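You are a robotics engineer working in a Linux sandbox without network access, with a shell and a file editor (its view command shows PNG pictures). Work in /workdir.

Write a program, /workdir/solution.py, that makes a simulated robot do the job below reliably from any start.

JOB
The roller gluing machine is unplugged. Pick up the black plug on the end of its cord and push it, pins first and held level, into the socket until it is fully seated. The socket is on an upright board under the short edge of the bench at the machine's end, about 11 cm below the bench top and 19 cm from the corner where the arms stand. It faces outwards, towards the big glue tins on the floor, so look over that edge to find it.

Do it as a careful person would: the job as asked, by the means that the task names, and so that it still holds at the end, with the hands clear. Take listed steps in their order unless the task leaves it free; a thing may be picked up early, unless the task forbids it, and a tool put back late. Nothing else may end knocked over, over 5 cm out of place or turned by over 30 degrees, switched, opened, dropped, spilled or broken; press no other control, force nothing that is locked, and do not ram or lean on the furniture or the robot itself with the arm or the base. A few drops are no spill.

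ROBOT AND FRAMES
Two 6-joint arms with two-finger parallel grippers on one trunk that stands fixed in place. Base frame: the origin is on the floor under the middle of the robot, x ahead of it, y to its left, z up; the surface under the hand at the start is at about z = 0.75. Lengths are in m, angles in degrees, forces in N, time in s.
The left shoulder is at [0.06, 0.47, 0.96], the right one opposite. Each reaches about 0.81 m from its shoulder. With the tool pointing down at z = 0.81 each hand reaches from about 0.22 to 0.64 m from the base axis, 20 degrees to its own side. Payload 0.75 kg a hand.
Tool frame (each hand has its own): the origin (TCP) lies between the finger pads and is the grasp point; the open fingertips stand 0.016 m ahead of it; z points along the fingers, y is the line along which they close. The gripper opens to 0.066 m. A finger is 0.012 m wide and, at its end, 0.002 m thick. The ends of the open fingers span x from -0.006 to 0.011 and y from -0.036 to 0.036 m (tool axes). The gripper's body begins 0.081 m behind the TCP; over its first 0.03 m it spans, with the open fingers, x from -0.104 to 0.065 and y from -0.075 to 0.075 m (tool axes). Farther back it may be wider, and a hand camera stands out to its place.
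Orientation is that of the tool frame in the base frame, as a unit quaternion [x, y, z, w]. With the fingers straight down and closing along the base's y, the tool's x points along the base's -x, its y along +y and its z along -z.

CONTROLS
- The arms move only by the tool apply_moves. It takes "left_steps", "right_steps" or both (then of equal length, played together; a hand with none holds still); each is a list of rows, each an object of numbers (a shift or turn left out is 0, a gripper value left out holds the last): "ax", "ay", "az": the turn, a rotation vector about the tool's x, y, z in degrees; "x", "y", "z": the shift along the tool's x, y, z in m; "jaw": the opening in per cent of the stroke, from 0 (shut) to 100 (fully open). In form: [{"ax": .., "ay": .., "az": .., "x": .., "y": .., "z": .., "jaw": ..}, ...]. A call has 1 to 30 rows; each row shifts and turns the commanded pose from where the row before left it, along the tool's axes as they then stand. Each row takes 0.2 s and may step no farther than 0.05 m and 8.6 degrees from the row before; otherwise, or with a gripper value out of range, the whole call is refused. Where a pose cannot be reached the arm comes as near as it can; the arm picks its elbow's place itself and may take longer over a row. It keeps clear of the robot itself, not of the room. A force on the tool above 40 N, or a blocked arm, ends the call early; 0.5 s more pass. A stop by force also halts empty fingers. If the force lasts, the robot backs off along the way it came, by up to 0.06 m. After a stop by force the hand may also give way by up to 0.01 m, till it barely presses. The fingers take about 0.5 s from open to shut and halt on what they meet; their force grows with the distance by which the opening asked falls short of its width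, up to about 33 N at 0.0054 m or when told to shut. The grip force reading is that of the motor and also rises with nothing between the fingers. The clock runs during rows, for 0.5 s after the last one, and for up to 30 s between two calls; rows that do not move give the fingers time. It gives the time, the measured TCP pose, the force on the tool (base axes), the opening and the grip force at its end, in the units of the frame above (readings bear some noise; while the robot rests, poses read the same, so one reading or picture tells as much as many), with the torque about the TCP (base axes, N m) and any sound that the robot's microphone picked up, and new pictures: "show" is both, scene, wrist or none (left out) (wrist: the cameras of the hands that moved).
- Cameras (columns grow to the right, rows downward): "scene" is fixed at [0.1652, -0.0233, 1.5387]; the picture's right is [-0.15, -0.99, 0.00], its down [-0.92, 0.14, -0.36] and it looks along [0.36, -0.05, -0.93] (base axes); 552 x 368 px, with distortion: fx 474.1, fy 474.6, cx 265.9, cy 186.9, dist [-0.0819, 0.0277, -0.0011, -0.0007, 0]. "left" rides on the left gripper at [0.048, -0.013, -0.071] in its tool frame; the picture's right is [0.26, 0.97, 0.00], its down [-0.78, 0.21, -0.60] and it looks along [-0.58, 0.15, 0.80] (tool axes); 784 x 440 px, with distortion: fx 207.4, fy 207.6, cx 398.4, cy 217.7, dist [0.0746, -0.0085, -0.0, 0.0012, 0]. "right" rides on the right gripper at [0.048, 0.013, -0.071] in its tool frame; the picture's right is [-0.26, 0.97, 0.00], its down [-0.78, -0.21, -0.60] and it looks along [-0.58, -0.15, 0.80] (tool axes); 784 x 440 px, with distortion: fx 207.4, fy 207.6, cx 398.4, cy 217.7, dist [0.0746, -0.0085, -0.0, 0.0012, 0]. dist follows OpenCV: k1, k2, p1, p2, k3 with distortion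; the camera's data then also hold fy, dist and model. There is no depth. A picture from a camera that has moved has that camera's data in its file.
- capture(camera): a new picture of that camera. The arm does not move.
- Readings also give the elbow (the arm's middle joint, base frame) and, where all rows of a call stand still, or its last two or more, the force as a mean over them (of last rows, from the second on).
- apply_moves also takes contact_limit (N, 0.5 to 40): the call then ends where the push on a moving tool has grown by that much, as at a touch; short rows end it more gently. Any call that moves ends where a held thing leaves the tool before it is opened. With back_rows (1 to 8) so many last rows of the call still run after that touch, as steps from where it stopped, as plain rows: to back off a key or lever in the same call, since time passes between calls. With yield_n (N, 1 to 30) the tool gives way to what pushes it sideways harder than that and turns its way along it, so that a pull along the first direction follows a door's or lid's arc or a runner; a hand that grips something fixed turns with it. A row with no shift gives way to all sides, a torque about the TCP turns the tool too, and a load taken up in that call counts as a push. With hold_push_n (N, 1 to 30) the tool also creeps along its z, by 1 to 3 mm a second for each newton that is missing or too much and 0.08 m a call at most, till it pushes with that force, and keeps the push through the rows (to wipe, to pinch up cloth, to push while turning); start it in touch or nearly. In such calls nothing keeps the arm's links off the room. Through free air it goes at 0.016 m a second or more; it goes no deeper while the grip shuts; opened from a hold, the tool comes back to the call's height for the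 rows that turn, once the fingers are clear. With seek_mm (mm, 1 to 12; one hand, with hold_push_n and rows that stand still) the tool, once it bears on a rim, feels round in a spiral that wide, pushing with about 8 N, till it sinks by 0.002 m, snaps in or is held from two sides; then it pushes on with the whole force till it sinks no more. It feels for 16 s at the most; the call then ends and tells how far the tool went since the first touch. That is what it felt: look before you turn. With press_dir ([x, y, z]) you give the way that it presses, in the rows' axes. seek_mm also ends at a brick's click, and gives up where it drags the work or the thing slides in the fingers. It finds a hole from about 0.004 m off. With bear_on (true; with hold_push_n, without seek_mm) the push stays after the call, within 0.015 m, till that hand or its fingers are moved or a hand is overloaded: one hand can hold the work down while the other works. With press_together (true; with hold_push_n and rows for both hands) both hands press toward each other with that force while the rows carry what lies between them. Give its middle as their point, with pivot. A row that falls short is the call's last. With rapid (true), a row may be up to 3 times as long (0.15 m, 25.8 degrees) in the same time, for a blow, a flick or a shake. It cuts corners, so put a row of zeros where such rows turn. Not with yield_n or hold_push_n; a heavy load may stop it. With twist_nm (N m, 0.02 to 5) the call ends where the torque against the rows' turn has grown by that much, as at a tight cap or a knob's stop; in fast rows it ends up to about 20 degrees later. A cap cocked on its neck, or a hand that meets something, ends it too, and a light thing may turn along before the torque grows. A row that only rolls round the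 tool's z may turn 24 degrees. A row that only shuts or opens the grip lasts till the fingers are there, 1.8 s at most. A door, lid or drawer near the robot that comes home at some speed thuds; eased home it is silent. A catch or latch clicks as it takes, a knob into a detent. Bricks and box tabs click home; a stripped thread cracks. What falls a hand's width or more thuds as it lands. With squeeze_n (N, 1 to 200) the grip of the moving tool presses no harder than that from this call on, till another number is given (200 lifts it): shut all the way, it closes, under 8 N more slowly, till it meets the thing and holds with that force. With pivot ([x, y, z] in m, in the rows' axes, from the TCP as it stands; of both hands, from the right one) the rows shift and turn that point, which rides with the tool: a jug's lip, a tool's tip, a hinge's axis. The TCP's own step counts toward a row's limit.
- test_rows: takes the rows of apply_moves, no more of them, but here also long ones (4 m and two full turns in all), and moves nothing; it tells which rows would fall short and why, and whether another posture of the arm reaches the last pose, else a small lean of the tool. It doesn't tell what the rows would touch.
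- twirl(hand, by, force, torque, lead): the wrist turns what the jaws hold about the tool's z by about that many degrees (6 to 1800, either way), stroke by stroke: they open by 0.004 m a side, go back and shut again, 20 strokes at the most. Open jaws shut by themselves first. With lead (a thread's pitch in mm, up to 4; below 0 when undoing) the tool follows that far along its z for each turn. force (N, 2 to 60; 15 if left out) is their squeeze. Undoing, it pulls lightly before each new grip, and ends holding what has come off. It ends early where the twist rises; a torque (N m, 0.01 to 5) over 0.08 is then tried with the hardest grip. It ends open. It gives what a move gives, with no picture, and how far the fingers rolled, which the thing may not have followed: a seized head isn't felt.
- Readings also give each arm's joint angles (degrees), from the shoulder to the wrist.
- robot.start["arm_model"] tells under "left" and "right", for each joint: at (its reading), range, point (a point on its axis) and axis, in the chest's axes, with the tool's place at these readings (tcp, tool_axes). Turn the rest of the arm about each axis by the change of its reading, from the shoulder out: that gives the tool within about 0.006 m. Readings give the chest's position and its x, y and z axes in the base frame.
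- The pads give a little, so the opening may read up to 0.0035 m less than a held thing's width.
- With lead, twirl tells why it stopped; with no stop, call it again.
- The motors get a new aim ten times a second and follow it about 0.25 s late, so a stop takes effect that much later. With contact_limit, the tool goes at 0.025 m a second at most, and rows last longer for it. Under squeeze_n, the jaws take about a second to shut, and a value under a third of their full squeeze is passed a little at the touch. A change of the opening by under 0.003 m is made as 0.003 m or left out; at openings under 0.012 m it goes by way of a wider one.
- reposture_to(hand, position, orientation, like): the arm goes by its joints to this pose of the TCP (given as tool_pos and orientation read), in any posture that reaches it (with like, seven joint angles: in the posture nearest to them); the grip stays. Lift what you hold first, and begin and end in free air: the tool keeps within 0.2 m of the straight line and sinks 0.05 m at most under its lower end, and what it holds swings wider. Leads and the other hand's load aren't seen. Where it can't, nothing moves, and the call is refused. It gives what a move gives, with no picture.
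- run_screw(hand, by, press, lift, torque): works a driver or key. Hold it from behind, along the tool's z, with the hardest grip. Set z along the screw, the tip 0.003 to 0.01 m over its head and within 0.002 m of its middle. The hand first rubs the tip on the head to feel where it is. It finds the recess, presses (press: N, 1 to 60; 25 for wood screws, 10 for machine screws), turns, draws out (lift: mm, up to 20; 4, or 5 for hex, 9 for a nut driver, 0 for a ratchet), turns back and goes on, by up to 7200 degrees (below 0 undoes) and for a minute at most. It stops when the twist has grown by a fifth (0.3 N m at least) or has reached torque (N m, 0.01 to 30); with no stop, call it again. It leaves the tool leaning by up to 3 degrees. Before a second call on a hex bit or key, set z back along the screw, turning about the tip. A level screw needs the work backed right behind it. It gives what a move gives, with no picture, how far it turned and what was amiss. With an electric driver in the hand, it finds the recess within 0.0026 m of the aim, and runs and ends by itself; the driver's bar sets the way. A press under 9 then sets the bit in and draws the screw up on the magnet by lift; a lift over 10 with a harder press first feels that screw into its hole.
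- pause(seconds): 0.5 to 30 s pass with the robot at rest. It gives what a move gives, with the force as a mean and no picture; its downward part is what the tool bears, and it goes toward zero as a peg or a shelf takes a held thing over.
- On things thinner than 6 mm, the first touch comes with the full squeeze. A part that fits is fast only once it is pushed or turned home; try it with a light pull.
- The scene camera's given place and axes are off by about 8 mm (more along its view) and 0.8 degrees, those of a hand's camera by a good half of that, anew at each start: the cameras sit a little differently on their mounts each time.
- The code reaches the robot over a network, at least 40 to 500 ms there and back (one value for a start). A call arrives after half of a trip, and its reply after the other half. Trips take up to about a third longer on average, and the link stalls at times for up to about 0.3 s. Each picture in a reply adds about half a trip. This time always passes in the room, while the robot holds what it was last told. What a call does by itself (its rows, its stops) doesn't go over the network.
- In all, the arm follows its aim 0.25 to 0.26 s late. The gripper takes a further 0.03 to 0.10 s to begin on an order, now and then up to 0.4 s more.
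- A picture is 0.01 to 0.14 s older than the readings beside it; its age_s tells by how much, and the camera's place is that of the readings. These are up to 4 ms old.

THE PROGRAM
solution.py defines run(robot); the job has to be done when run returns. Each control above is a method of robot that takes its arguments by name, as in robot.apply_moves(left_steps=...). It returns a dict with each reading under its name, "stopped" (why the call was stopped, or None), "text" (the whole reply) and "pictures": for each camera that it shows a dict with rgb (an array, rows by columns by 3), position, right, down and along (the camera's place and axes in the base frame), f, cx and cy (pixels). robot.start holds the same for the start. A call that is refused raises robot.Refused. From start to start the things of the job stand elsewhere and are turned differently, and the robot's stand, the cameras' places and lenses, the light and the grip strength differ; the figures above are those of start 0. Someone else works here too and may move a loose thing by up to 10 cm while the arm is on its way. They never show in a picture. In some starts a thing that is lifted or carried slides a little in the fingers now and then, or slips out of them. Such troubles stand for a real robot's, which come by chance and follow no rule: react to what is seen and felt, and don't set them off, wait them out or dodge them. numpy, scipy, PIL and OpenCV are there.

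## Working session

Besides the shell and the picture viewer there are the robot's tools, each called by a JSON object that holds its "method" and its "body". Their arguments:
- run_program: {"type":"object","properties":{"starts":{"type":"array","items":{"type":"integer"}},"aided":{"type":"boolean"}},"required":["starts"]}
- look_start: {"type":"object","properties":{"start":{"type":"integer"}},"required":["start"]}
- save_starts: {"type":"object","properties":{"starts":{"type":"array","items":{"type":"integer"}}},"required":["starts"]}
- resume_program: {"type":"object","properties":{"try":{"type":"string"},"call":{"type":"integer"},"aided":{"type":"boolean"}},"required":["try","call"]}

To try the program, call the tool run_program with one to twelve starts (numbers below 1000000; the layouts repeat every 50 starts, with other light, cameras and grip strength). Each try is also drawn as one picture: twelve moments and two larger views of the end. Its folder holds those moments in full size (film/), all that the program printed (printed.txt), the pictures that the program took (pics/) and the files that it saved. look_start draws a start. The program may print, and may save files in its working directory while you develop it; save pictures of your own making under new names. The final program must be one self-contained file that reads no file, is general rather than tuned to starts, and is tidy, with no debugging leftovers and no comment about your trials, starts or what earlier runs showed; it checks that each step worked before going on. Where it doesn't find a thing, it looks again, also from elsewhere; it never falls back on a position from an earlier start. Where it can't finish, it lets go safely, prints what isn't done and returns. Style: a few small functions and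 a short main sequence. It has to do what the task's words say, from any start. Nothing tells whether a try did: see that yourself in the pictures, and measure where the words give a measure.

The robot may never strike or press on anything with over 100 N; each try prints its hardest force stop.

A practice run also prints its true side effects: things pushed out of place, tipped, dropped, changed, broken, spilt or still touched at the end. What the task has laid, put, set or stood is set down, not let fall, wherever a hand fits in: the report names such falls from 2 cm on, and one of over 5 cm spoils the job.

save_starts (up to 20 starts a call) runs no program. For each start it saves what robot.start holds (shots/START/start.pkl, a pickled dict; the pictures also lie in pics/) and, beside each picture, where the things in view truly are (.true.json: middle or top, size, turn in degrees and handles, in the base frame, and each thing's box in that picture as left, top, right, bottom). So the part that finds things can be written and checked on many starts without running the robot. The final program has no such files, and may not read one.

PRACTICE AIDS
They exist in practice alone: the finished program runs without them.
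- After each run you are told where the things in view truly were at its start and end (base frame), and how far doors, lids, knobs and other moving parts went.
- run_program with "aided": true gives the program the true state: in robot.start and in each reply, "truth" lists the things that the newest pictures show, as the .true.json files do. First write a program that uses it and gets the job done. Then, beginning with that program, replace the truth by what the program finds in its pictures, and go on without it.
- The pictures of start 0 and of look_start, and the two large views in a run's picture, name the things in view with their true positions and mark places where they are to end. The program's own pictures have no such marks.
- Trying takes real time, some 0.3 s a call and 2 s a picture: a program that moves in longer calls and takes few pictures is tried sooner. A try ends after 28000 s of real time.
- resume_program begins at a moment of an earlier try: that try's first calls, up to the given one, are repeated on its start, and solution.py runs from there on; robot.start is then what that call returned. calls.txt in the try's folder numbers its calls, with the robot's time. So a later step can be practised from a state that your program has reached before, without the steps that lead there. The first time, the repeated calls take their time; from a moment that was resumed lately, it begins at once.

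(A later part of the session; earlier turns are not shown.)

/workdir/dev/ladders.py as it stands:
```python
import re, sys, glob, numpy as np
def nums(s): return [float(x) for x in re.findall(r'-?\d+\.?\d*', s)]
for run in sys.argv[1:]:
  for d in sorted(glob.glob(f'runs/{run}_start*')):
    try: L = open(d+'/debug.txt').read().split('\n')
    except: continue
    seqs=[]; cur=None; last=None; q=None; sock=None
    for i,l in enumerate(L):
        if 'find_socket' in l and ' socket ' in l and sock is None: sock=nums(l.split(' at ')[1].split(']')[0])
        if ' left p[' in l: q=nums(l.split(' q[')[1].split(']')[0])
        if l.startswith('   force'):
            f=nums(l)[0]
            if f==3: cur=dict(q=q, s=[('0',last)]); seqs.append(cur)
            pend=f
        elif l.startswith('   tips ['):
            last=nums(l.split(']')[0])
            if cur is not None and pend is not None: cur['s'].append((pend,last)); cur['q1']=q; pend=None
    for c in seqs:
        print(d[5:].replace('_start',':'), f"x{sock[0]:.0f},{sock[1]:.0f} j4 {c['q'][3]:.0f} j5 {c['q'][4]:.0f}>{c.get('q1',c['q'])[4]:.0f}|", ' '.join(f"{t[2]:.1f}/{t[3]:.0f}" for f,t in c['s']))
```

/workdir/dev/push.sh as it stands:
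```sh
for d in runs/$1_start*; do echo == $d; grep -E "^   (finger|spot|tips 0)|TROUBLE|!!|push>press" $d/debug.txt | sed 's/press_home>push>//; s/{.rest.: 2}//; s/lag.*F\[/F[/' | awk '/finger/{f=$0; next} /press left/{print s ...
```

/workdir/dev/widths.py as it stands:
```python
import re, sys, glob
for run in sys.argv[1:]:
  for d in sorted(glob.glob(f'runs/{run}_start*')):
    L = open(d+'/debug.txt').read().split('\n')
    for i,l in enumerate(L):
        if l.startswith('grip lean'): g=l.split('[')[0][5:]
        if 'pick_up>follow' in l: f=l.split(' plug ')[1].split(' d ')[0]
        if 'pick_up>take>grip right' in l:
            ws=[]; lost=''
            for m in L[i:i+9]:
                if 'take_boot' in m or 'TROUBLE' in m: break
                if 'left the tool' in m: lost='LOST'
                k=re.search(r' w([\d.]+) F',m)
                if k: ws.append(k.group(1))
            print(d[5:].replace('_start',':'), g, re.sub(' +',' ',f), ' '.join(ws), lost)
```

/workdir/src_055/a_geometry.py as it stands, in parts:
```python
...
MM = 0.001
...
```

{"method": "run_program", "body": {"starts": [328,329,330,331,332,333,334,335,336,337,338,339]}}

```text
start 328: the program ran to its end; ended at 138 s after 80 calls; force stops 0; side effects: none; picture: runs/058_start328/film.png
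truly, at the start (base frame, m): roller gluing machine plug middle [0.326, -0.056, 0.769], turned 26.0 degrees; socket middle [0.43, 0.048, 0.64], turned -180.0 degrees; wooden mallet middle [0.694, -0.266, 0.804], turned 151.0 degrees; tangle of rubber bands middle [0.615, -0.07, 0.769], turned 105.0 degrees; tangle of rubber bands middle [0.637, -0.154, 0.769], turned 105.0 degrees; white work tray middle [0.565, -0.335, 0.765], turned 90.0 degrees; rubber band tin middle [0.666, -0.145, 0.769], turned 105.0 degrees; tangle of rubber bands middle [0.659, -0.235, 0.769], turned 105.0 degrees; tangle of rubber bands middle [0.673, -0.055, 0.769], turned 105.0 degrees; tangle of rubber bands middle [0.695, -0.137, 0.769], turned 105.0 degrees; roller gluing machine cord middle [0.567, 0.039, 0.678]
truly, at the end (base frame, m): roller gluing machine plug middle [0.43, 0.062, 0.64], turned 0.0 degrees; socket middle [0.43, 0.048, 0.64], turned -180.0 degrees; tangle of rubber bands middle [0.615, -0.07, 0.769], turned 105.0 degrees; batch card middle [0.552, -0.52, 0.759], turned 99.0 degrees; roller gluing machine cord middle [0.648, 0.041, 0.565]; glued block of batch cards middle [0.548, -0.525, 0.755], turned 92.0 degrees; tangle of rubber bands middle [0.673, -0.055, 0.769], turned 105.0 degrees; white work tray middle [0.565, -0.335, 0.765], turned 90.0 degrees; rubber stamp middle [0.545, -0.65, 0.79], turned 90.0 degrees; wooden mallet middle [0.694, -0.266, 0.804], turned 151.0 degrees; tangle of rubber bands middle [0.637, -0.154, 0.769], turned 105.0 degrees; rubber band tin middle [0.666, -0.145, 0.769], turned 105.0 degrees; yellow pull ring middle [0.671, -0.409, 0.752], turned 98.0 degrees; tangle of rubber bands middle [0.695, -0.137, 0.769], turned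 105.0 degrees; glue pot lid middle [0.72, -0.359, 0.834], turned 90.0 degrees; tally sheet middle [0.687, -0.507, 0.764], its own corners [[0.772, -0.577, 0.763], [0.781, -0.45, 0.764], [0.602, -0.437, 0.764], [0.593, -0.565, 0.763]], 100% lying open
The plug is seated in the socket.

start 329: the program ran to its end; ended at 137 s after 79 calls; force stops 0; side effects: none; picture: runs/058_start329/film.png
truly, at the start (base frame, m): roller gluing machine plug middle [0.557, -0.243, 0.771], turned 115.0 degrees; socket middle [0.53, -0.052, 0.64], turned -180.0 degrees; wooden mallet middle [0.794, -0.366, 0.804], turned 151.0 degrees; white work tray middle [0.665, -0.435, 0.765], turned 90.0 degrees
truly, at the end (base frame, m): roller gluing machine plug middle [0.53, -0.038, 0.64], turned 0.0 degrees; socket middle [0.53, -0.052, 0.64], turned -180.0 degrees; tangle of rubber bands middle [0.715, -0.17, 0.769], turned 105.0 degrees; roller gluing machine cord middle [0.752, -0.039, 0.578]; tangle of rubber bands middle [0.773, -0.155, 0.769], turned 105.0 degrees; tangle of rubber bands middle [0.737, -0.254, 0.769], turned 105.0 degrees; white work tray middle [0.665, -0.435, 0.765], turned 90.0 degrees; rubber band tin middle [0.766, -0.245, 0.769], turned 105.0 degrees; wooden mallet middle [0.794, -0.366, 0.804], turned 151.0 degrees; batch card middle [0.652, -0.62, 0.759], turned 99.0 degrees; glued block of batch cards middle [0.648, -0.625, 0.755], turned 92.0 degrees
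The plug is seated in the socket.

start 330: the program ran to its end; ended at 135 s after 84 calls; force stops 0; side effects: none; picture: runs/058_start330/film.png
truly, at the start (base frame, m): roller gluing machine plug middle [0.395, -0.011, 0.766], turned -153.0 degrees; socket middle [0.48, -0.002, 0.64], turned -180.0 degrees; wooden mallet middle [0.745, -0.316, 0.804], turned 151.0 degrees; tangle of rubber bands middle [0.665, -0.12, 0.769], turned 105.0 degrees; tangle of rubber bands middle [0.687, -0.203, 0.769], turned 105.0 degrees; tangle of rubber bands middle [0.723, -0.105, 0.769], turned 105.0 degrees
truly, at the end (base frame, m): roller gluing machine plug middle [0.48, 0.012, 0.64], turned 0.0 degrees; socket middle [0.48, -0.002, 0.64], turned -180.0 degrees; roller gluing machine cord middle [0.67, 0.002, 0.574]; tangle of rubber bands middle [0.665, -0.12, 0.769], turned 105.0 degrees; tangle of rubber bands middle [0.723, -0.105, 0.769], turned 105.0 degrees; white work tray middle [0.615, -0.385, 0.765], turned 90.0 degrees; batch card middle [0.602, -0.57, 0.759], turned 99.0 degrees; glued block of batch cards middle [0.598, -0.575, 0.755], turned 92.0 degrees; tangle of rubber bands middle [0.687, -0.203, 0.769], turned 105.0 degrees; wooden mallet middle [0.745, -0.316, 0.804], turned 151.0 degrees; rubber band tin middle [0.716, -0.194, 0.769], turned 105.0 degrees; rubber stamp middle [0.595, -0.7, 0.79], turned 90.0 degrees; tangle of rubber bands middle [0.745, -0.187, 0.769], turned 105.0 degrees
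The plug is seated in the socket.

start 331: the program ran to its end; ended at 127 s after 80 calls; force stops 0; side effects: none; picture: runs/058_start331/film.png
truly, at the start (base frame, m): roller gluing machine plug middle [0.419, -0.185, 0.771], turned 162.0 degrees; socket middle [0.48, -0.052, 0.64], turned -180.0 degrees; wooden mallet middle [0.744, -0.366, 0.804], turned 151.0 degrees; white work tray middle [0.615, -0.435, 0.765], turned 90.0 degrees; tangle of rubber bands middle [0.709, -0.335, 0.769], turned 105.0 degrees; tangle of rubber bands middle [0.687, -0.254, 0.769], turned 105.0 degrees; glue pot lid middle [0.77, -0.459, 0.834], turned 90.0 degrees; batch card middle [0.602, -0.62, 0.759], turned 99.0 degrees; tangle of rubber bands middle [0.665, -0.17, 0.769], turned 105.0 degrees; glued block of batch cards middle [0.598, -0.625, 0.755], turned 92.0 degrees; rubber band tin middle [0.716, -0.245, 0.769], turned 105.0 degrees; yellow glue pot middle [0.77, -0.459, 0.793], turned 90.0 degrees; yellow pull ring middle [0.721, -0.509, 0.752], turned 98.0 degrees; tangle of rubber bands middle [0.767, -0.319, 0.769], turned 105.0 degrees; tangle of rubber bands middle [0.745, -0.237, 0.769], turned 105.0 degrees
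truly, at the end (base frame, m): roller gluing machine plug middle [0.48, -0.038, 0.64], turned 0.0 degrees; socket middle [0.48, -0.052, 0.64], turned -180.0 degrees; tangle of rubber bands middle [0.665, -0.17, 0.769], turned 105.0 degrees; roller gluing machine cord middle [0.695, -0.063, 0.573]; tangle of rubber bands middle [0.723, -0.155, 0.769], turned 105.0 degrees; white work tray middle [0.615, -0.435, 0.765], turned 90.0 degrees; wooden mallet middle [0.744, -0.366, 0.804], turned 151.0 degrees; batch card middle [0.602, -0.62, 0.759], turned 99.0 degrees; glued block of batch cards middle [0.598, -0.625, 0.755], turned 92.0 degrees; tangle of rubber bands middle [0.687, -0.254, 0.769], turned 105.0 degrees; rubber band tin middle [0.716, -0.245, 0.769], turned 105.0 degrees; tangle of rubber bands middle [0.745, -0.237, 0.769], turned 105.0 degrees
The plug is seated in the socket.

start 332: the program ran to its end; ended at 156 s after 96 calls; force stops 0; side effects: none; picture: runs/058_start332/film.png
truly, at the start (base frame, m): roller gluing machine plug middle [0.5, -0.162, 0.771], turned 171.0 degrees; socket middle [0.53, -0.002, 0.64], turned -180.0 degrees; wooden mallet middle [0.794, -0.316, 0.804], turned 151.0 degrees; white work tray middle [0.665, -0.385, 0.765], turned 90.0 degrees; batch card middle [0.652, -0.57, 0.759], turned 99.0 degrees; tangle of rubber bands middle [0.759, -0.285, 0.769], turned 105.0 degrees; tangle of rubber bands middle [0.737, -0.204, 0.769], turned 105.0 degrees; glue pot lid middle [0.82, -0.409, 0.834], turned 90.0 degrees; tangle of rubber bands middle [0.715, -0.12, 0.769], turned 105.0 degrees; yellow pull ring middle [0.771, -0.459, 0.752], turned 98.0 degrees; rubber band tin middle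 [0.766, -0.195, 0.769], turned 105.0 degrees; yellow glue pot middle [0.82, -0.409, 0.793], turned 90.0 degrees; tangle of rubber bands middle [0.817, -0.269, 0.769], turned 105.0 degrees; tangle of rubber bands middle [0.795, -0.187, 0.769], turned 105.0 degrees; tally sheet middle [0.787, -0.557, 0.764], its own corners [[0.872, -0.627, 0.763], [0.881, -0.5, 0.764], [0.702, -0.487, 0.764], [0.693, -0.615, 0.763]], 100% lying open; tangle of rubber bands middle [0.773, -0.105, 0.769], turned 105.0 degrees
truly, at the end (base frame, m): roller gluing machine plug middle [0.53, 0.012, 0.64], turned -1.0 degrees; socket middle [0.53, -0.002, 0.64], turned -180.0 degrees; tangle of rubber bands middle [0.715, -0.12, 0.769], turned 105.0 degrees; roller gluing machine cord middle [0.748, -0.008, 0.576]; tangle of rubber bands middle [0.773, -0.105, 0.769], turned 105.0 degrees; tangle of rubber bands middle [0.737, -0.204, 0.769], turned 105.0 degrees; rubber band tin middle [0.766, -0.195, 0.769], turned 105.0 degrees; white work tray middle [0.665, -0.385, 0.765], turned 90.0 degrees; batch card middle [0.652, -0.57, 0.759], turned 99.0 degrees; glued block of batch cards middle [0.648, -0.575, 0.755], turned 92.0 degrees; tangle of rubber bands middle [0.795, -0.187, 0.769], turned 105.0 degrees; wooden mallet middle [0.794, -0.316, 0.804], turned 151.0 degrees
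The plug is seated in the socket.

start 333: the program ran to its end; ended at 157 s after 77 calls; force stops 0; side effects: none; picture: runs/058_start333/film.png
truly, at the start (base frame, m): roller gluing machine plug middle [0.407, -0.079, 0.771], turned 175.0 degrees; socket middle [0.53, -0.002, 0.64], turned -180.0 degrees; wooden mallet middle [0.794, -0.316, 0.804], turned 151.0 degrees; white work tray middle [0.665, -0.385, 0.765], turned 90.0 degrees; tangle of rubber bands middle [0.737, -0.204, 0.769], turned 105.0 degrees; tangle of rubber bands middle [0.715, -0.12, 0.769], turned 105.0 degrees; tangle of rubber bands middle [0.759, -0.285, 0.769], turned 105.0 degrees; rubber band tin middle [0.766, -0.195, 0.769], turned 105.0 degrees; tangle of rubber bands middle [0.795, -0.187, 0.769], turned 105.0 degrees; tangle of rubber bands middle [0.773, -0.105, 0.769], turned 105.0 degrees; glue pot lid middle [0.82, -0.409, 0.834], turned 90.0 degrees; batch card middle [0.652, -0.57, 0.759], turned 99.0 degrees; tangle of rubber bands middle [0.817, -0.269, 0.769], turned 105.0 degrees; glued block of batch cards middle [0.648, -0.575, 0.755], turned 92.0 degrees; yellow pull ring middle [0.771, -0.459, 0.752], turned 98.0 degrees
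truly, at the end (base frame, m): roller gluing machine plug middle [0.53, 0.012, 0.64], turned 0.0 degrees; socket middle [0.53, -0.002, 0.64], turned -180.0 degrees; roller gluing machine cord middle [0.726, -0.015, 0.568]; tangle of rubber bands middle [0.715, -0.12, 0.769], turned 105.0 degrees; tangle of rubber bands middle [0.773, -0.105, 0.769], turned 105.0 degrees; tangle of rubber bands middle [0.737, -0.204, 0.769], turned 105.0 degrees; rubber band tin middle [0.766, -0.195, 0.769], turned 105.0 degrees; white work tray middle [0.665, -0.385, 0.765], turned 90.0 degrees; batch card middle [0.652, -0.57, 0.759], turned 99.0 degrees; glued block of batch cards middle [0.648, -0.575, 0.755], turned 92.0 degrees; tangle of rubber bands middle [0.795, -0.187, 0.769], turned 105.0 degrees; wooden mallet middle [0.794, -0.316, 0.804], turned 151.0 degrees
The plug is seated in the socket.

start 334: the program ran to its end; ended at 211 s after 109 calls; force stops 0; side effects: none; picture: runs/058_start334/film.png
truly, at the start (base frame, m): roller gluing machine plug middle [0.436, -0.042, 0.771], turned -11.0 degrees; socket middle [0.48, -0.002, 0.64], turned -180.0 degrees; wooden mallet middle [0.744, -0.316, 0.804], turned 151.0 degrees; tangle of rubber bands middle [0.665, -0.12, 0.769], turned 105.0 degrees; tangle of rubber bands middle [0.687, -0.204, 0.769], turned 105.0 degrees; white work tray middle [0.615, -0.385, 0.765], turned 90.0 degrees; rubber band tin middle [0.716, -0.195, 0.769], turned 105.0 degrees; tangle of rubber bands middle [0.723, -0.105, 0.769], turned 105.0 degrees; tangle of rubber bands middle [0.709, -0.285, 0.769], turned 105.0 degrees; tangle of rubber bands middle [0.745, -0.187, 0.769], turned 105.0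 degrees; roller gluing machine cord middle [0.61, -0.002, 0.65]; tangle of rubber bands middle [0.767, -0.269, 0.769], turned 105.0 degrees
truly, at the end (base frame, m): roller gluing machine plug middle [0.48, 0.012, 0.64], turned 0.0 degrees; socket middle [0.48, -0.002, 0.64], turned -180.0 degrees; roller gluing machine cord middle [0.678, -0.012, 0.555]; tangle of rubber bands middle [0.723, -0.105, 0.769], turned 105.0 degrees; white work tray middle [0.615, -0.385, 0.765], turned 90.0 degrees; batch card middle [0.602, -0.57, 0.759], turned 99.0 degrees; glued block of batch cards middle [0.598, -0.575, 0.755], turned 92.0 degrees; wooden mallet middle [0.744, -0.316, 0.804], turned 151.0 degrees; rubber band tin middle [0.716, -0.195, 0.769], turned 105.0 degrees
Once more: the plug had to be put within better reach.
The plug is seated in the socket.

start 335: the program ran to its end; ended at 136 s after 84 calls; force stops 0; side effects: none; picture: runs/058_start335/film.png
truly, at the start (base frame, m): roller gluing machine plug middle [0.463, -0.051, 0.769], turned 13.0 degrees; socket middle [0.48, 0.048, 0.64], turned -180.0 degrees; wooden mallet middle [0.745, -0.266, 0.804], turned 151.0 degrees
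truly, at the end (base frame, m): roller gluing machine plug middle [0.48, 0.062, 0.64], turned 1.0 degrees; socket middle [0.48, 0.048, 0.64], turned -180.0 degrees; tangle of rubber bands middle [0.665, -0.07, 0.769], turned 105.0 degrees; roller gluing machine cord middle [0.708, 0.05, 0.571]; tangle of rubber bands middle [0.723, -0.055, 0.769], turned 105.0 degrees; batch card middle [0.602, -0.52, 0.759], turned 99.0 degrees; glued block of batch cards middle [0.598, -0.525, 0.755], turned 92.0 degrees; white work tray middle [0.615, -0.335, 0.765], turned 90.0 degrees; rubber stamp middle [0.595, -0.65, 0.79], turned 90.0 degrees; tangle of rubber bands middle [0.687, -0.153, 0.769], turned 105.0 degrees; rubber band tin middle [0.716, -0.144, 0.769], turned 105.0 degrees; tangle of rubber bands middle [0.745, -0.137, 0.769], turned 105.0 degrees; wooden mallet middle [0.745, -0.266, 0.804], turned 151.0 degrees
The plug is seated in the socket.

start 336: the program ran to its end; ended at 158 s after 75 calls; force stops 0; side effects: none; picture: runs/058_start336/film.png
truly, at the start (base frame, m): roller gluing machine plug middle [0.415, -0.125, 0.771], turned 162.0 degrees; socket middle [0.43, -0.002, 0.64], turned -180.0 degrees; wooden mallet middle [0.694, -0.316, 0.804], turned 151.0 degrees; tangle of rubber bands middle [0.615, -0.12, 0.769], turned 105.0 degrees; tangle of rubber bands middle [0.637, -0.204, 0.769], turned 105.0 degrees; white work tray middle [0.565, -0.385, 0.765], turned 90.0 degrees
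truly, at the end (base frame, m): roller gluing machine plug middle [0.43, 0.012, 0.64], turned -1.0 degrees; socket middle [0.43, -0.002, 0.64], turned -180.0 degrees; tangle of rubber bands middle [0.615, -0.12, 0.769], turned 105.0 degrees; roller gluing machine cord middle [0.65, -0.008, 0.573]; white work tray middle [0.565, -0.385, 0.765], turned 90.0 degrees; batch card middle [0.552, -0.57, 0.759], turned 99.0 degrees; glued block of batch cards middle [0.548, -0.575, 0.755], turned 92.0 degrees; tangle of rubber bands middle [0.673, -0.105, 0.769], turned 105.0 degrees; wooden mallet middle [0.694, -0.316, 0.804], turned 151.0 degrees; rubber stamp middle [0.545, -0.7, 0.79], turned 90.0 degrees; tangle of rubber bands middle [0.637, -0.204, 0.769], turned 105.0 degrees; yellow pull ring middle [0.671, -0.459, 0.752], turned 98.0 degrees; rubber band tin middle [0.666, -0.195, 0.769], turned 105.0 degrees; glue pot lid middle [0.72, -0.409, 0.834], turned 90.0 degrees; tangle of rubber bands middle [0.659, -0.285, 0.769], turned 105.0 degrees; tangle of rubber bands middle [0.695, -0.187, 0.769], turned 105.0 degrees
The plug is seated in the socket.

start 337: the program ran to its end; ended at 151 s after 81 calls; force stops 0; side effects: none; picture: runs/058_start337/film.png
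truly, at the start (base frame, m): roller gluing machine plug middle [0.582, -0.006, 0.771], turned 119.0 degrees; socket middle [0.53, 0.048, 0.64], turned -180.0 degrees; wooden mallet middle [0.794, -0.266, 0.804], turned 151.0 degrees
truly, at the end (base frame, m): roller gluing machine plug middle [0.53, 0.062, 0.64], turned -1.0 degrees; socket middle [0.53, 0.048, 0.64], turned -180.0 degrees; tangle of rubber bands middle [0.715, -0.07, 0.769], turned 105.0 degrees; roller gluing machine cord middle [0.755, 0.034, 0.571]; tangle of rubber bands middle [0.773, -0.055, 0.769], turned 105.0 degrees; tangle of rubber bands middle [0.737, -0.154, 0.769], turned 105.0 degrees; batch card middle [0.652, -0.52, 0.759], turned 99.0 degrees; glued block of batch cards middle [0.648, -0.525, 0.755], turned 92.0 degrees; rubber band tin middle [0.766, -0.145, 0.769], turned 105.0 degrees; white work tray middle [0.665, -0.335, 0.765], turned 90.0 degrees; rubber stamp middle [0.645, -0.65, 0.79], turned 90.0 degrees; wooden mallet middle [0.794, -0.266, 0.804], turned 151.0 degrees
The plug is seated in the socket.

start 338: the program ran to its end; ended at 132 s after 79 calls; force stops 0; side effects: none; picture: runs/058_start338/film.png
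truly, at the start (base frame, m): roller gluing machine plug middle [0.495, -0.105, 0.77], turned 35.0 degrees; socket middle [0.48, 0.048, 0.64], turned -180.0 degrees; wooden mallet middle [0.744, -0.266, 0.804], turned 151.0 degrees; white work tray middle [0.615, -0.335, 0.765], turned 90.0 degrees; tangle of rubber bands middle [0.687, -0.154, 0.769], turned 105.0 degrees; tangle of rubber bands middle [0.665, -0.07, 0.769], turned 105.0 degrees; tangle of rubber bands middle [0.709, -0.235, 0.769], turned 105.0 degrees; rubber band tin middle [0.716, -0.145, 0.769], turned 105.0 degrees
truly, at the end (base frame, m): roller gluing machine plug middle [0.48, 0.062, 0.64], turned 1.0 degrees; socket middle [0.48, 0.048, 0.64], turned -180.0 degrees; roller gluing machine cord middle [0.704, 0.066, 0.579]; batch card middle [0.602, -0.52, 0.759], turned 99.0 degrees; glued block of batch cards middle [0.598, -0.525, 0.755], turned 92.0 degrees; white work tray middle [0.615, -0.335, 0.765], turned 90.0 degrees; rubber stamp middle [0.595, -0.65, 0.79], turned 90.0 degrees; rubber band tin middle [0.716, -0.145, 0.769], turned 105.0 degrees; wooden mallet middle [0.744, -0.266, 0.804], turned 151.0 degrees
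The plug is seated in the socket.

start 339: the program ran to its end; ended at 132 s after 77 calls; force stops 1, the hardest at 40 N; side effects: none; picture: runs/058_start339/film.png
truly, at the start (base frame, m): roller gluing machine plug middle [0.328, -0.098, 0.771], turned -141.0 degrees; socket middle [0.43, -0.002, 0.64], turned -180.0 degrees; wooden mallet middle [0.694, -0.316, 0.804], turned 151.0 degrees; roller gluing machine cord middle [0.519, 0.006, 0.648]; tangle of rubber bands middle [0.615, -0.12, 0.769], turned 105.0 degrees; tangle of rubber bands middle [0.673, -0.105, 0.769], turned 105.0 degrees; tangle of rubber bands middle [0.637, -0.204, 0.769], turned 105.0 degrees; white work tray middle [0.565, -0.385, 0.765], turned 90.0 degrees
truly, at the end (base frame, m): roller gluing machine plug middle [0.43, 0.012, 0.64], turned -1.0 degrees; socket middle [0.43, -0.002, 0.64], turned -180.0 degrees; roller gluing machine cord middle [0.572, 0.023, 0.684]; tangle of rubber bands middle [0.615, -0.12, 0.769], turned 105.0 degrees; white work tray middle [0.565, -0.385, 0.765], turned 90.0 degrees; batch card middle [0.552, -0.57, 0.759], turned 99.0 degrees; tangle of rubber bands middle [0.673, -0.105, 0.769], turned 105.0 degrees; glued block of batch cards middle [0.548, -0.575, 0.755], turned 92.0 degrees; wooden mallet middle [0.694, -0.316, 0.804], turned 151.0 degrees; rubber stamp middle [0.545, -0.7, 0.79], turned 90.0 degrees; tangle of rubber bands middle [0.637, -0.204, 0.769], turned 105.0 degrees; rubber band tin middle [0.666, -0.195, 0.769], turned 105.0 degrees; yellow pull ring middle [0.671, -0.459, 0.752], turned 98.0 degrees; glue pot lid middle [0.72, -0.409, 0.834], turned 90.0 degrees; tangle of rubber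 bands middle [0.695, -0.187, 0.769], turned 105.0 degrees; tangle of rubber bands middle [0.659, -0.285, 0.769], turned 105.0 degrees
The plug is seated in the socket.
```

```bash
cd /workdir && cp -r src src_058 && python dev/ladders.py 058; grep '!!' runs/058_*/debug.txt | grep -v "None snap" | cut -c1-170; cat build.sh src/y_stress.py dev/stress.sh
```

```text
058:328 x442,63 j4 124 j5 21>22| -0.8/0 -2.1/0 -4.1/2 -6.9/0 -10.2/0
058:329 x553,-33 j4 72 j5 5>4| -1.2/1 -2.1/1 -4.9/1 -5.7/1 -6.6/1 -8.8/0 -10.6/0
058:330 x469,11 j4 95 j5 22>22| -0.5/0 -1.4/0 -2.0/0 -3.6/2 -5.9/-0 -6.8/-0 -7.7/-0 -9.4/-0
058:331 x474,-44 j4 77 j5 10>11| -1.1/-0 -2.2/-0 -5.0/3 -6.0/2 -7.4/1 -9.0/0 -11.0/0
058:332 x534,12 j4 81 j5 15>17| -1.2/1 -1.4/2 -2.2/3 -5.3/3 -6.1/2 -7.5/0 -8.5/0 -10.1/1
058:333 x549,15 j4 65 j5 19>19| -0.2/-1 -2.7/1 -4.7/1 -6.9/0 -7.7/1 -9.5/0
058:334 x457,7 j4 84 j5 16>16| -1.7/-0 -3.1/2 -4.4/1 -5.8/0 -7.2/0 -8.0/0 -9.0/1 -10.6/1
058:335 x472,63 j4 114 j5 16>19| -1.2/0 -1.5/0 -2.5/1 -5.3/3 -6.2/0 -7.5/0 -9.5/0
058:336 x421,9 j4 128 j5 14>17| -0.9/0 -2.5/1 -4.7/3 -7.1/2 -9.2/1
058:337 x540,65 j4 90 j5 18>18| -0.4/-0 -2.6/0 -5.0/1 -6.7/1 -7.8/1 -9.1/0
058:338 x504,62 j4 105 j5 24>25| -1.3/0 -2.2/0 -3.3/2 -4.9/1 -6.2/0 -7.3/0 -8.7/0 -11.1/0
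058:339 x452,13 j4 115 j5 14>16| 0.0/-0 -0.8/0 -1.9/1 -5.6/2 -7.5/0 -8.7/0 -10.6/0
runs/058_start339/debug.txt:  !! 72 press_home>push>press>drive stopped in row 3 (left hand): the force on the tool passed its limit at 40 N (the readings are from after 
#!/bin/sh
cd /workdir; cat src/a_geometry.py src/b_vision.py src/c_arm.py src/d_job.py > solution.py
if [ "$1" = stress ]; then cat src/y_stress.py >> solution.py; fi
if [ "$1" = final ]; then sed -i '/^ *_p(/d' solution.py; cp solution.py /tmp/sol.py; else cat src/z_debug.py >> solution.py; fi
python -c "import ast;ast.parse(open('solution.py').read())"


# ======== PRACTICE ONLY: lets the plug go on purpose, to exercise the recovery
def run(robot):
    rng = np.random.default_rng(int(abs(robot.start['left_tool_pos'][0]) * 1e4))
    left, right = Arm(robot, "left"), Arm(robot, "right")
    left.other, right.other = right, left
    right.reach(RESTING)
    socket = find_socket(left); grips = usable_boot_grips(left, socket); meeting = choose_meeting(left, socket, grips[0])
    corner = socket[:2, 3] - (0.19, 0)
    fails, first, out = 0, None, []
    for k in range(7):
        try:
            plug, cluttered = find_plug(robot, left, right, corner)
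            first = plug if first is None else first
            tilt = STATE['truth'].get('roller gluing machine plug', {}).get('tilt')
            wound = (heading(first, 150) + 195) / 2
            direct = direct_grip(left, plug, cluttered, grips)
            if direct or k in (2, 4) or abs(plug[2, 0]) > 0.25:
                fetch(left, right, plug, cluttered, corner, meeting, wound, grips)
                left.reach(left.joints + RAISING / 2, stride=0.02)
                past = left.nearest(shift(0, 0.07, 0.16) @ socket, left.held, PLUGGING, 0.01) + RAISING / 2
                f = rng.uniform(0, 0.3)
                left.reach(left.joints + f * (past - left.joints), stride=0.02)
                _p('TROUBLE test: left lets go'); left.grip(100); out.append(f'{"DIRECT" if direct else "HAND"}(t{tilt},f{f:.2f})')
            else:
                pick_up(right, plug, cluttered, corner, meeting, wound)
                f = rng.uniform(0, 1); a, b = (heading(x, 150) for x in (first, meeting))
                goal = shift(*(first + f * (meeting - first))[:2, 3], meeting[2, 3]) @ turn(z=a + f * (b - a))
                near = right.joints + np.array([0, 0, 0, 0, 0, (1 - f) * (b - a)])
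                carry_low(right, right.nearest(goal, right.held, near, 0.3)); _p('TROUBLE test: right lets go'); right.grip(100); out.append(f'ok(t{tilt})')
            fails = 0
        except Trouble as t:
            _p('TROUBLE', t); fails += 1; out.append(str(t)[4:])
        clear_hands(left, right)
        if fails == 3: break
    print('; '.join(out))
#!/bin/sh
# one line per pick-up: last fit, grip, widths, outcome
python - "$@" <<'P'
import glob,re,sys
for r in sorted(sum([glob.glob(f'runs/{p}*') for p in sys.argv[1:]],[])):
    print('==',r); g=f=''; w=[]; ng=0
    for l in open(r+'/debug.txt'):
        if l.startswith('grip'): g=re.sub(r'\.\d','',re.sub(r' +',' ',l[5:].strip())); ng+=1
        if 'pick_up>follow plug' in l: f=re.sub(r'\.\d*(?=[ \]])','',re.sub(r' +',' ',re.sub(r' d \[.*s\)','',l.split(' at ')[1].strip()))); f=l.split(' at ')[0][-4:]+f
        m=re.search(r' right p\[ *\S+ +\S+ +(\d+).* w([\d.]+)',l)
        if m and 'pick_up' in l and float(m[2])<60: w.append(f'{float(m[2]):.1f}@{int(m[1])-750}')
        if '!!' in l and 'held thing' not in l and 'thud' not in l and 'snap' not in l: w.append('!!'+l.split()[2][-28:]+':'+' '.join(l.split()[9:12]))
        if l.startswith('TROUBLE') or 'start_pins' in l and g: print(f,'|',ng,g,'|',*w,'|',l[8:40].strip() if l[0]=='T' else 'on'); g=f=''; w=[]; ng=0
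P
```

```bash
cd /workdir && cat > src/x_setdown.py <<'E'


# ======== PRACTICE ONLY: the first round aims beside the holes, to exercise the left hand's set-down
_start_pins, _good = start_pins, ENTRIES
ENTRIES = np.array([(4, 0), (4, 0)]) * MM
def start_pins(*a):
    global ENTRIES
    try: return _start_pins(*a)
    finally: ENTRIES = _good
E
cat src/a_geometry.py src/b_vision.py src/c_arm.py src/d_job.py src/x_setdown.py src/z_debug.py > solution.py
```

```text
(no output)
```

{"method": "run_program", "body": {"starts": [307,312,329,314], "aided": true}}

```text
start 307: the program ran to its end; ended at 137 s after 78 calls; force stops 1, the hardest at 40 N; side effects: none; picture: runs/059_start307/film.png
truly, at the start (base frame, m): roller gluing machine plug middle [0.447, -0.17, 0.771], turned 151.0 degrees; socket middle [0.43, -0.002, 0.64], turned -180.0 degrees; wooden mallet middle [0.694, -0.316, 0.804], turned 151.0 degrees; white work tray middle [0.565, -0.385, 0.765], turned 90.0 degrees; tangle of rubber bands middle [0.659, -0.285, 0.769], turned 105.0 degrees; tangle of rubber bands middle [0.637, -0.204, 0.769], turned 105.0 degrees; glue pot lid middle [0.72, -0.409, 0.834], turned 90.0 degrees; tangle of rubber bands middle [0.615, -0.12, 0.769], turned 105.0 degrees; rubber band tin middle [0.666, -0.195, 0.769], turned 105.0 degrees; tangle of rubber bands middle [0.717, -0.269, 0.769], turned 105.0 degrees; tangle of rubber bands middle [0.695, -0.187, 0.769], turned 105.0 degrees; yellow glue pot middle [0.72, -0.409, 0.793], turned 90.0 degrees; yellow pull ring middle [0.671, -0.459, 0.752], turned 98.0 degrees; batch card middle [0.552, -0.57, 0.759], turned 99.0 degrees; glued block of batch cards middle [0.548,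 -0.575, 0.755], turned 92.0 degrees; tangle of rubber bands middle [0.673, -0.105, 0.769], turned 105.0 degrees
truly, at the end (base frame, m): roller gluing machine plug middle [0.43, 0.012, 0.64], turned -1.0 degrees; socket middle [0.43, -0.002, 0.64], turned -180.0 degrees; tangle of rubber bands middle [0.615, -0.12, 0.769], turned 105.0 degrees; roller gluing machine cord middle [0.653, 0.0, 0.574]; white work tray middle [0.565, -0.385, 0.765], turned 90.0 degrees; batch card middle [0.552, -0.57, 0.759], turned 99.0 degrees; tangle of rubber bands middle [0.673, -0.105, 0.769], turned 105.0 degrees; glued block of batch cards middle [0.548, -0.575, 0.755], turned 92.0 degrees; wooden mallet middle [0.694, -0.316, 0.804], turned 151.0 degrees; rubber stamp middle [0.545, -0.7, 0.79], turned 90.0 degrees; tangle of rubber bands middle [0.637, -0.204, 0.769], turned 105.0 degrees; rubber band tin middle [0.666, -0.195, 0.769], turned 105.0 degrees; yellow pull ring middle [0.671, -0.459, 0.752], turned 98.0 degrees; glue pot lid middle [0.72, -0.409, 0.834], turned 90.0 degrees; tangle of rubber bands middle [0.695, -0.187, 0.769], turned 105.0 degrees; tangle of rubber bands middle [0.659, -0.285, 0.769], turned 105.0 degrees
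The plug is seated in the socket.

start 312: the program ran to its end; ended at 365 s after 176 calls; force stops 0; side effects: none; picture: runs/059_start312/film.png
truly, at the start (base frame, m): roller gluing machine plug middle [0.452, -0.167, 0.771], turned 116.0 degrees; wooden mallet middle [0.694, -0.316, 0.804], turned 151.0 degrees; white work tray middle [0.565, -0.385, 0.765], turned 90.0 degrees; tangle of rubber bands middle [0.659, -0.285, 0.769], turned 105.0 degrees; glue pot lid middle [0.72, -0.409, 0.834], turned 90.0 degrees; tangle of rubber bands middle [0.637, -0.204, 0.769], turned 105.0 degrees; batch card middle [0.552, -0.57, 0.759], turned 99.0 degrees; yellow pull ring middle [0.671, -0.459, 0.752], turned 98.0 degrees; yellow glue pot middle [0.72, -0.409, 0.793], turned 90.0 degrees; glued block of batch cards middle [0.548, -0.575, 0.755], turned 92.0 degrees; rubber band tin middle [0.666, -0.195, 0.769], turned 105.0 degrees; tangle of rubber bands middle [0.717, -0.269, 0.769], turned 105.0 degrees; tangle of rubber bands middle [0.615, -0.12, 0.769], turned 105.0 degrees; tangle of rubber bands middle [0.695, -0.187, 0.769], turned 105.0 degrees; tally sheet middle [0.687, -0.557, 0.764], its own corners [[0.772, -0.627, 0.763], [0.781, -0.5, 0.764], [0.602, -0.487, 0.764], [0.593, -0.615, 0.763]], 100% lying open; tally book middle [0.703, -0.559, 0.758], turned 86.0 degrees
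truly, at the end (base frame, m): roller gluing machine plug middle [0.43, 0.012, 0.64], turned 0.0 degrees; socket middle [0.43, -0.002, 0.64], turned -180.0 degrees; roller gluing machine cord middle [0.655, 0.011, 0.583]; tangle of rubber bands middle [0.615, -0.12, 0.769], turned 105.0 degrees; white work tray middle [0.565, -0.385, 0.765], turned 90.0 degrees; batch card middle [0.552, -0.57, 0.759], turned 99.0 degrees; glued block of batch cards middle [0.548, -0.575, 0.755], turned 92.0 degrees; tangle of rubber bands middle [0.673, -0.105, 0.769], turned 105.0 degrees; wooden mallet middle [0.694, -0.316, 0.804], turned 151.0 degrees; rubber stamp middle [0.545, -0.7, 0.79], turned 90.0 degrees; tangle of rubber bands middle [0.637, -0.204, 0.769], turned 105.0 degrees; rubber band tin middle [0.666, -0.195, 0.769], turned 105.0 degrees; yellow pull ring middle [0.671, -0.459, 0.752], turned 98.0 degrees; glue pot lid middle [0.72, -0.409, 0.834], turned 90.0 degrees; tangle of rubber bands middle [0.695, -0.187, 0.769], turned 105.0 degrees; tangle of rubber bands middle [0.659, -0.285, 0.769], turned 105.0 degrees
Once more: the pins did not go into the holes.
The plug is seated in the socket.

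start 329: the program ran to its end; ended at 378 s after 208 calls; force stops 0; side effects: none; picture: runs/059_start329/film.png
truly, at the start (base frame, m): roller gluing machine plug middle [0.557, -0.243, 0.771], turned 115.0 degrees; socket middle [0.53, -0.052, 0.64], turned -180.0 degrees; wooden mallet middle [0.794, -0.366, 0.804], turned 151.0 degrees; white work tray middle [0.665, -0.435, 0.765], turned 90.0 degrees
truly, at the end (base frame, m): roller gluing machine plug middle [0.53, -0.038, 0.64], turned 1.0 degrees; socket middle [0.53, -0.052, 0.64], turned -180.0 degrees; roller gluing machine cord middle [0.749, -0.033, 0.586]; tangle of rubber bands middle [0.715, -0.17, 0.769], turned 105.0 degrees; tangle of rubber bands middle [0.773, -0.155, 0.769], turned 105.0 degrees; tangle of rubber bands middle [0.737, -0.254, 0.769], turned 105.0 degrees; white work tray middle [0.665, -0.435, 0.765], turned 90.0 degrees; rubber band tin middle [0.766, -0.245, 0.769], turned 105.0 degrees; wooden mallet middle [0.794, -0.366, 0.804], turned 151.0 degrees; batch card middle [0.652, -0.62, 0.759], turned 99.0 degrees; glued block of batch cards middle [0.648, -0.625, 0.755], turned 92.0 degrees
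Once more: the pins did not go into the holes.
The plug is seated in the socket.

start 314: the program ran to its end; ended at 579 s after 245 calls; force stops 4, the hardest at 40 N; side effects: gluer plug on the floor; picture: runs/059_start314/film.png
truly, at the start (base frame, m): roller gluing machine plug middle [0.483, -0.047, 0.771], turned 91.0 degrees; socket middle [0.48, -0.002, 0.64], turned -180.0 degrees; wooden mallet middle [0.745, -0.316, 0.804], turned 151.0 degrees; white work tray middle [0.615, -0.385, 0.765], turned 90.0 degrees; tangle of rubber bands middle [0.665, -0.12, 0.769], turned 105.0 degrees; tangle of rubber bands middle [0.687, -0.203, 0.769], turned 105.0 degrees; tangle of rubber bands middle [0.709, -0.284, 0.769], turned 105.0 degrees; rubber band tin middle [0.716, -0.194, 0.769], turned 105.0 degrees
truly, at the end (base frame, m): roller gluing machine plug middle [0.784, 0.03, 0.027], turned 28.0 degrees; socket middle [0.48, -0.002, 0.64], turned -180.0 degrees; white work tray middle [0.615, -0.385, 0.765], turned 90.0 degrees; batch card middle [0.602, -0.57, 0.759], turned 99.0 degrees; glued block of batch cards middle [0.598, -0.575, 0.755], turned 92.0 degrees; wooden mallet middle [0.745, -0.316, 0.804], turned 151.0 degrees; rubber stamp middle [0.595, -0.7, 0.79], turned 90.0 degrees
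truly, parts that move: roller head turns from 0 (shut) to 9 (open) degrees: -0 at the start, -0 to -0 on the way, -0 at the end
Once more: the pins did not go into the holes.
Once more: the plug left the right hand.
Once more: the plug was not found.
Once more: the plug is not where it was.
Once more: the plug is not where it was.
Once more: the plug was not found.
Once more: the plug was not found.
Once more: the plug is not where it was.
The plug is not seated: the plug is not where it was.
```

```bash
cd /workdir && ./build.sh; for s in 312 329 314; do echo == $s; grep -A8 -m1 "TROUBLE" runs/059_start$s/debug.txt | sed 's/fetch_and_start>//' | cut -c1-180 | tail -6; grep -A40 -m1 "TROUBLE" runs/059_start$s/debug.txt | grep -m3 "plug_on_bench\|!!" | cut -c1-220; done; grep '!!\|TROUBLE' runs/059_start314/debug.txt | cut -c1-170; python dev/widths.py 059
```

```text
== 312
  c85 clear_hands>set_down>reach>lead_to left p[339.1 -61.1 864.5] q[51.  38.3 93.  96.9 36.1 90.3] lag[ 0.2  0.8 -1.  -0.3 -0.1  0.8] w9.6 F[-10.1  14.4   4.8] {'stride': 0.02}
  c86 clear_hands>set_down>go>reach>lead_to left p[329.5 -55.7 784.1] q[ 54.5  51.1  67.9  34.2  49.9 144.9] lag[ 0.1  0.7 -0.6 -0.2 -0.   0.4] w9.6 F[-12.8  17.8   4.3] {'stride':
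  c87 clear_hands>grip left p[329.  -55.4 783.6] q[ 54.6  51.   68.   34.1  49.9 144.9] lag[ 0.1  0.7 -0.7 -0.1  0.1  0.4] w29.7 F[-3.7  4.9 -0.3] {'jaw': 45, 'rest': 2}
  c88 clear_hands>go>reach>lead_to left p[342.8 -31.5 826.3] q[ 51.7  44.7  71.4  33.3  54.  145. ] lag[-0.1 -1.8  0.6 -0.3 -0.  -0.2] w29.7 F[ 12.8 -18.   -6.4] {'stride': 0.015}
  c89 clear_hands>reach>lead_to left p[350.9 -41.9 943.1] q[ 51.8  32.9  71.7  33.1  54.2 145.3] lag[-0.1 -1.9  0.3  0.2 -0.2 -0.3] w29.7 F[ 2.1 -4.3 -6.2] 
  c90 clear_hands>reach>lead_to left p[ 328.7  451.1 1005.9] q[  3.  -17.3 118.6   1.5  76.6   3. ] lag[ 0.7 -0.5 -0.1 -1.5  0.5  1. ] w29.7 F[13.8 -0.3  2.3] 
c97 t195 #51 fetch_and_start>find_plug>plug_on_bench plug 0.71 at [303.  -93.2 774.7] [168.1   4.   68.6] d [ -0.1   0.4  -0.3 -96.3  15.  142.3] (1.4s) T[322. -97. 768.] y163.0 t70
c99 t203 #53 fetch_and_start>find_plug>plug_on_bench plug 0.77 at [ 312.2 -107.1  765.2] [163.9   1.6  67.8] d [ 11.1   8.5  -9.8 -92.8  15.1 138.7] (10.7s) T[322. -97. 768.] y163.0 t70
c99 t203 #54 fetch_and_start>find_plug>plug_on_bench plug 0.46 at [ 433.9 -234.6  798.4] [-57.9 -31.9  24. ] d [-31.2   1.1  23.4 -17.1  37.6 -62.2] (4.3s) T[322. -97. 768.] y163.0 t70
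== 329
  c98 clear_hands>set_down>reach>lead_to left p[446.9 -98.1 900. ] q[ 45.7  51.2  58.2  65.3  41.5 143. ] lag[ 0.3  0.8 -0.7  0.7  0.  -0. ] w9.3 F[-16.2  16.9   3.6] {'stride': 0.
  c99 clear_hands>set_down>go>reach>lead_to left p[ 436.5 -101.   790.5] q[ 45.2  68.7  42.   59.7  51.4 158.6] lag[-0.1  1.3 -0.1 -0.6  0.1  0.9] w9.3 F[-17.2  17.7  10. ] {'strid
  c100 clear_hands>grip left p[435.3 -99.3 781.3] q[ 45.2  69.8  41.1  58.9  51.9 159.6] lag[-0.   0.2  0.8  0.2 -0.4 -0.1] w29.4 F[-20.3  19.3   8.3] {'jaw': 45, 'rest': 2}
  c101 clear_hands>go>reach>lead_to left p[444.7 -60.2 806.9] q[ 41.5  63.2  48.8  58.1  57.3 157.7] lag[-0.1 -2.6  0.8 -0.3  0.2  0.2] w29.4 F[ 21.  -19.7 -11.5] {'stride': 0.015}
  !! 102 clear_hands>reach>lead_to>drive None thud []
  c102 clear_hands>reach>lead_to left p[456.4 -70.1 943.9] q[ 41.3  50.9  49.3  58.4  57.8 157.5] lag[ 0.  -2.   0.3 -0.3 -0.4  0.2] w29.4 F[ 19.9 -18.5  -4.2] 
  !! 102 fetch_and_start>clear_hands>reach>lead_to>drive None thud []
c110 t192 #56 fetch_and_start>find_plug>plug_on_bench plug 0.71 at [484.7 -60.8 774.6] [-154.8   41.8   -2.1] d [  -0.1    1.2   -0.4    9.8  -56.4 -146.5] (1.2s) T[493. -59. 766.] y-153.0 t45
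c112 t200 #58 fetch_and_start>find_plug>plug_on_bench plug 0.77 at [491.4 -52.4 772.4] [-154.6   44.8   -0.4] d [  10.6    7.5   -2.6   12.9  -59.5 -144.4] (7.6s) T[493. -59. 766.] y-153.0 t45
== 314
  c79 clear_hands>set_down>reach>lead_to left p[409.9 -61.4 886.8] q[ 43.9  46.   70.5  69.9  48.7 115.7] lag[ 0.2  0.4 -0.3  0.5  0.4  0.3] w9.5 F[-14.2  13.9   3. ] {'stride': 0.
  c80 clear_hands>set_down>go>reach>lead_to left p[402.1 -58.8 792.1] q[ 48.1  63.   42.9  33.2  65.2 142.7] lag[ 0.1  0.7  0.2 -0.1 -0.1  0.4] w9.5 F[-18.8  20.7   5.4] {'stride':
  c81 clear_hands>grip left p[401.9 -58.3 789.6] q[ 48.1  63.   43.3  33.1  64.8 142.7] lag[ 0.1  0.7 -0.2 -0.   0.3  0.4] w29.5 F[ 6.1 -6.5 -0.4] {'jaw': 45, 'rest': 2}
  c82 clear_hands>go>reach>lead_to left p[414.4 -32.9 829.4] q[ 45.5  57.4  46.3  32.3  69.3 142.9] lag[-0.2 -2.2  0.6  0.2  0.1 -0.5] w29.5 F[ 19.8 -21.2  -6.5] {'stride': 0.015}
  c83 clear_hands>reach>lead_to left p[423.6 -41.1 952.9] q[ 45.5  45.9  46.2  32.   69.9 143.1] lag[-0.1 -2.6  0.7  0.3 -0.4 -0.2] w29.5 F[ 6.3 -5.6 -4. ] 
  c84 clear_hands>reach>lead_to left p[ 329.5  449.4 1007.7] q[  3.7 -17.3 118.2   1.   76.8   4. ] lag[ 0.1 -1.1  0.5 -1.   0.4  0. ] w29.5 F[11.9 -1.2  1. ] 
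c91 t167 #50 fetch_and_start>find_plug>plug_on_bench plug 0.75 at [393.9 -84.9 775.7] [158.2  15.3 -25.7] d [ -0.4   0.4   0.7  38.4  13.6 150.1] (1.3s) T[394. -90. 769.] y149.0 t63
c93 t174 #52 fetch_and_start>find_plug>plug_on_bench plug 0.79 at [385.4 -79.8 776.7] [167.7  -6.9  66. ] d [  3.1   5.5   1.7 -91.3   1.3 138.6] (7.4s) T[394. -90. 769.] y149.0 t63
c93 t174 #53 fetch_and_start>find_plug>plug_on_bench plug 0.42 at [388.4 -76.5 775. ] [154.5  15.2 -19.9] d [ 7.8 -5.8 -2.9 -1.4  4.9 -3.3] (0.2s) T[394. -90. 769.] y149.0 t63
TROUBLE the pins did not go into the holes
  !! 102 fetch_and_start>fetch>pick_up>carry_low>reach>lead_to>drive stopped in row 3 (right hand): the held thing left the tool; the commanded pose is now the measured o
TROUBLE the plug left the right hand
TROUBLE the plug was not found
TROUBLE the plug is not where it was
  !! 148 fetch_and_start>clear_hands>reach>lead_to>drive stopped in row 2 (right hand): the force on the tool passed its limit at 40 N (the readings are from after the st
TROUBLE the plug is not where it was
  !! 167 fetch_and_start>clear_hands>reach>lead_to>drive stopped in row 1 (right hand): the force on the tool passed its limit at 40 N (the readings are from after the st
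  !! 169 fetch_and_start>clear_hands>reach>lead_to>drive stopped in row 1 (right hand): the force on the tool passed its limit at 40 N (the readings are from after the st
TROUBLE the plug was not found
TROUBLE the plug was not found
TROUBLE the plug is not where it was
TROUBLE the plug is not where it was
  !! 243 clear_hands>reach>lead_to>drive stopped in row 3 (right hand): the force on the tool passed its limit at 40 N (the readings are from after the stop); the command
059:307 lean 20 side -0 flip -1  0.83 at [ 444.7 -171.4 777.1] [158.5 10. -1.1] 35.4 35.4 35.4 35.4 35.4 
059:312 lean 45 side -0 flip 1  0.74 at [ 461.5 -182.4 778.8] [113.2 15.8 -0.9] 35.1 35.1 35.1 35.1 35.1 
059:312 lean 30 side -70 flip -1  0.61 at [322.9 -98.9 776.2] [165.6 -1.9 66.3] 23.1 23.1 23.1 23.1 23.1 
059:314 lean 30 side -0 flip 1  0.79 at [479.4 -39.9 782.4] [95. -2.4 0.8] 35.0 35.0 35.0 35.0 35.0 
059:314 lean 15 side -70 flip 1  0.78 at [387. -85.5 772.7] [165.9 -6.6 64.8] 23.0 23.0 0.0 LOST
059:329 lean 30 side -0 flip 1  0.80 at [ 558. -240.6 780.9] [114.8 8.6 1. ] 34.9 34.9 34.9 34.9 35.2 
059:329 lean 60 side -0 flip 1  0.85 at [489.3 -51.5 771.6] [-156.6 44.8 2.1] 35.2 35.2 35.2 35.2 35.2 
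```

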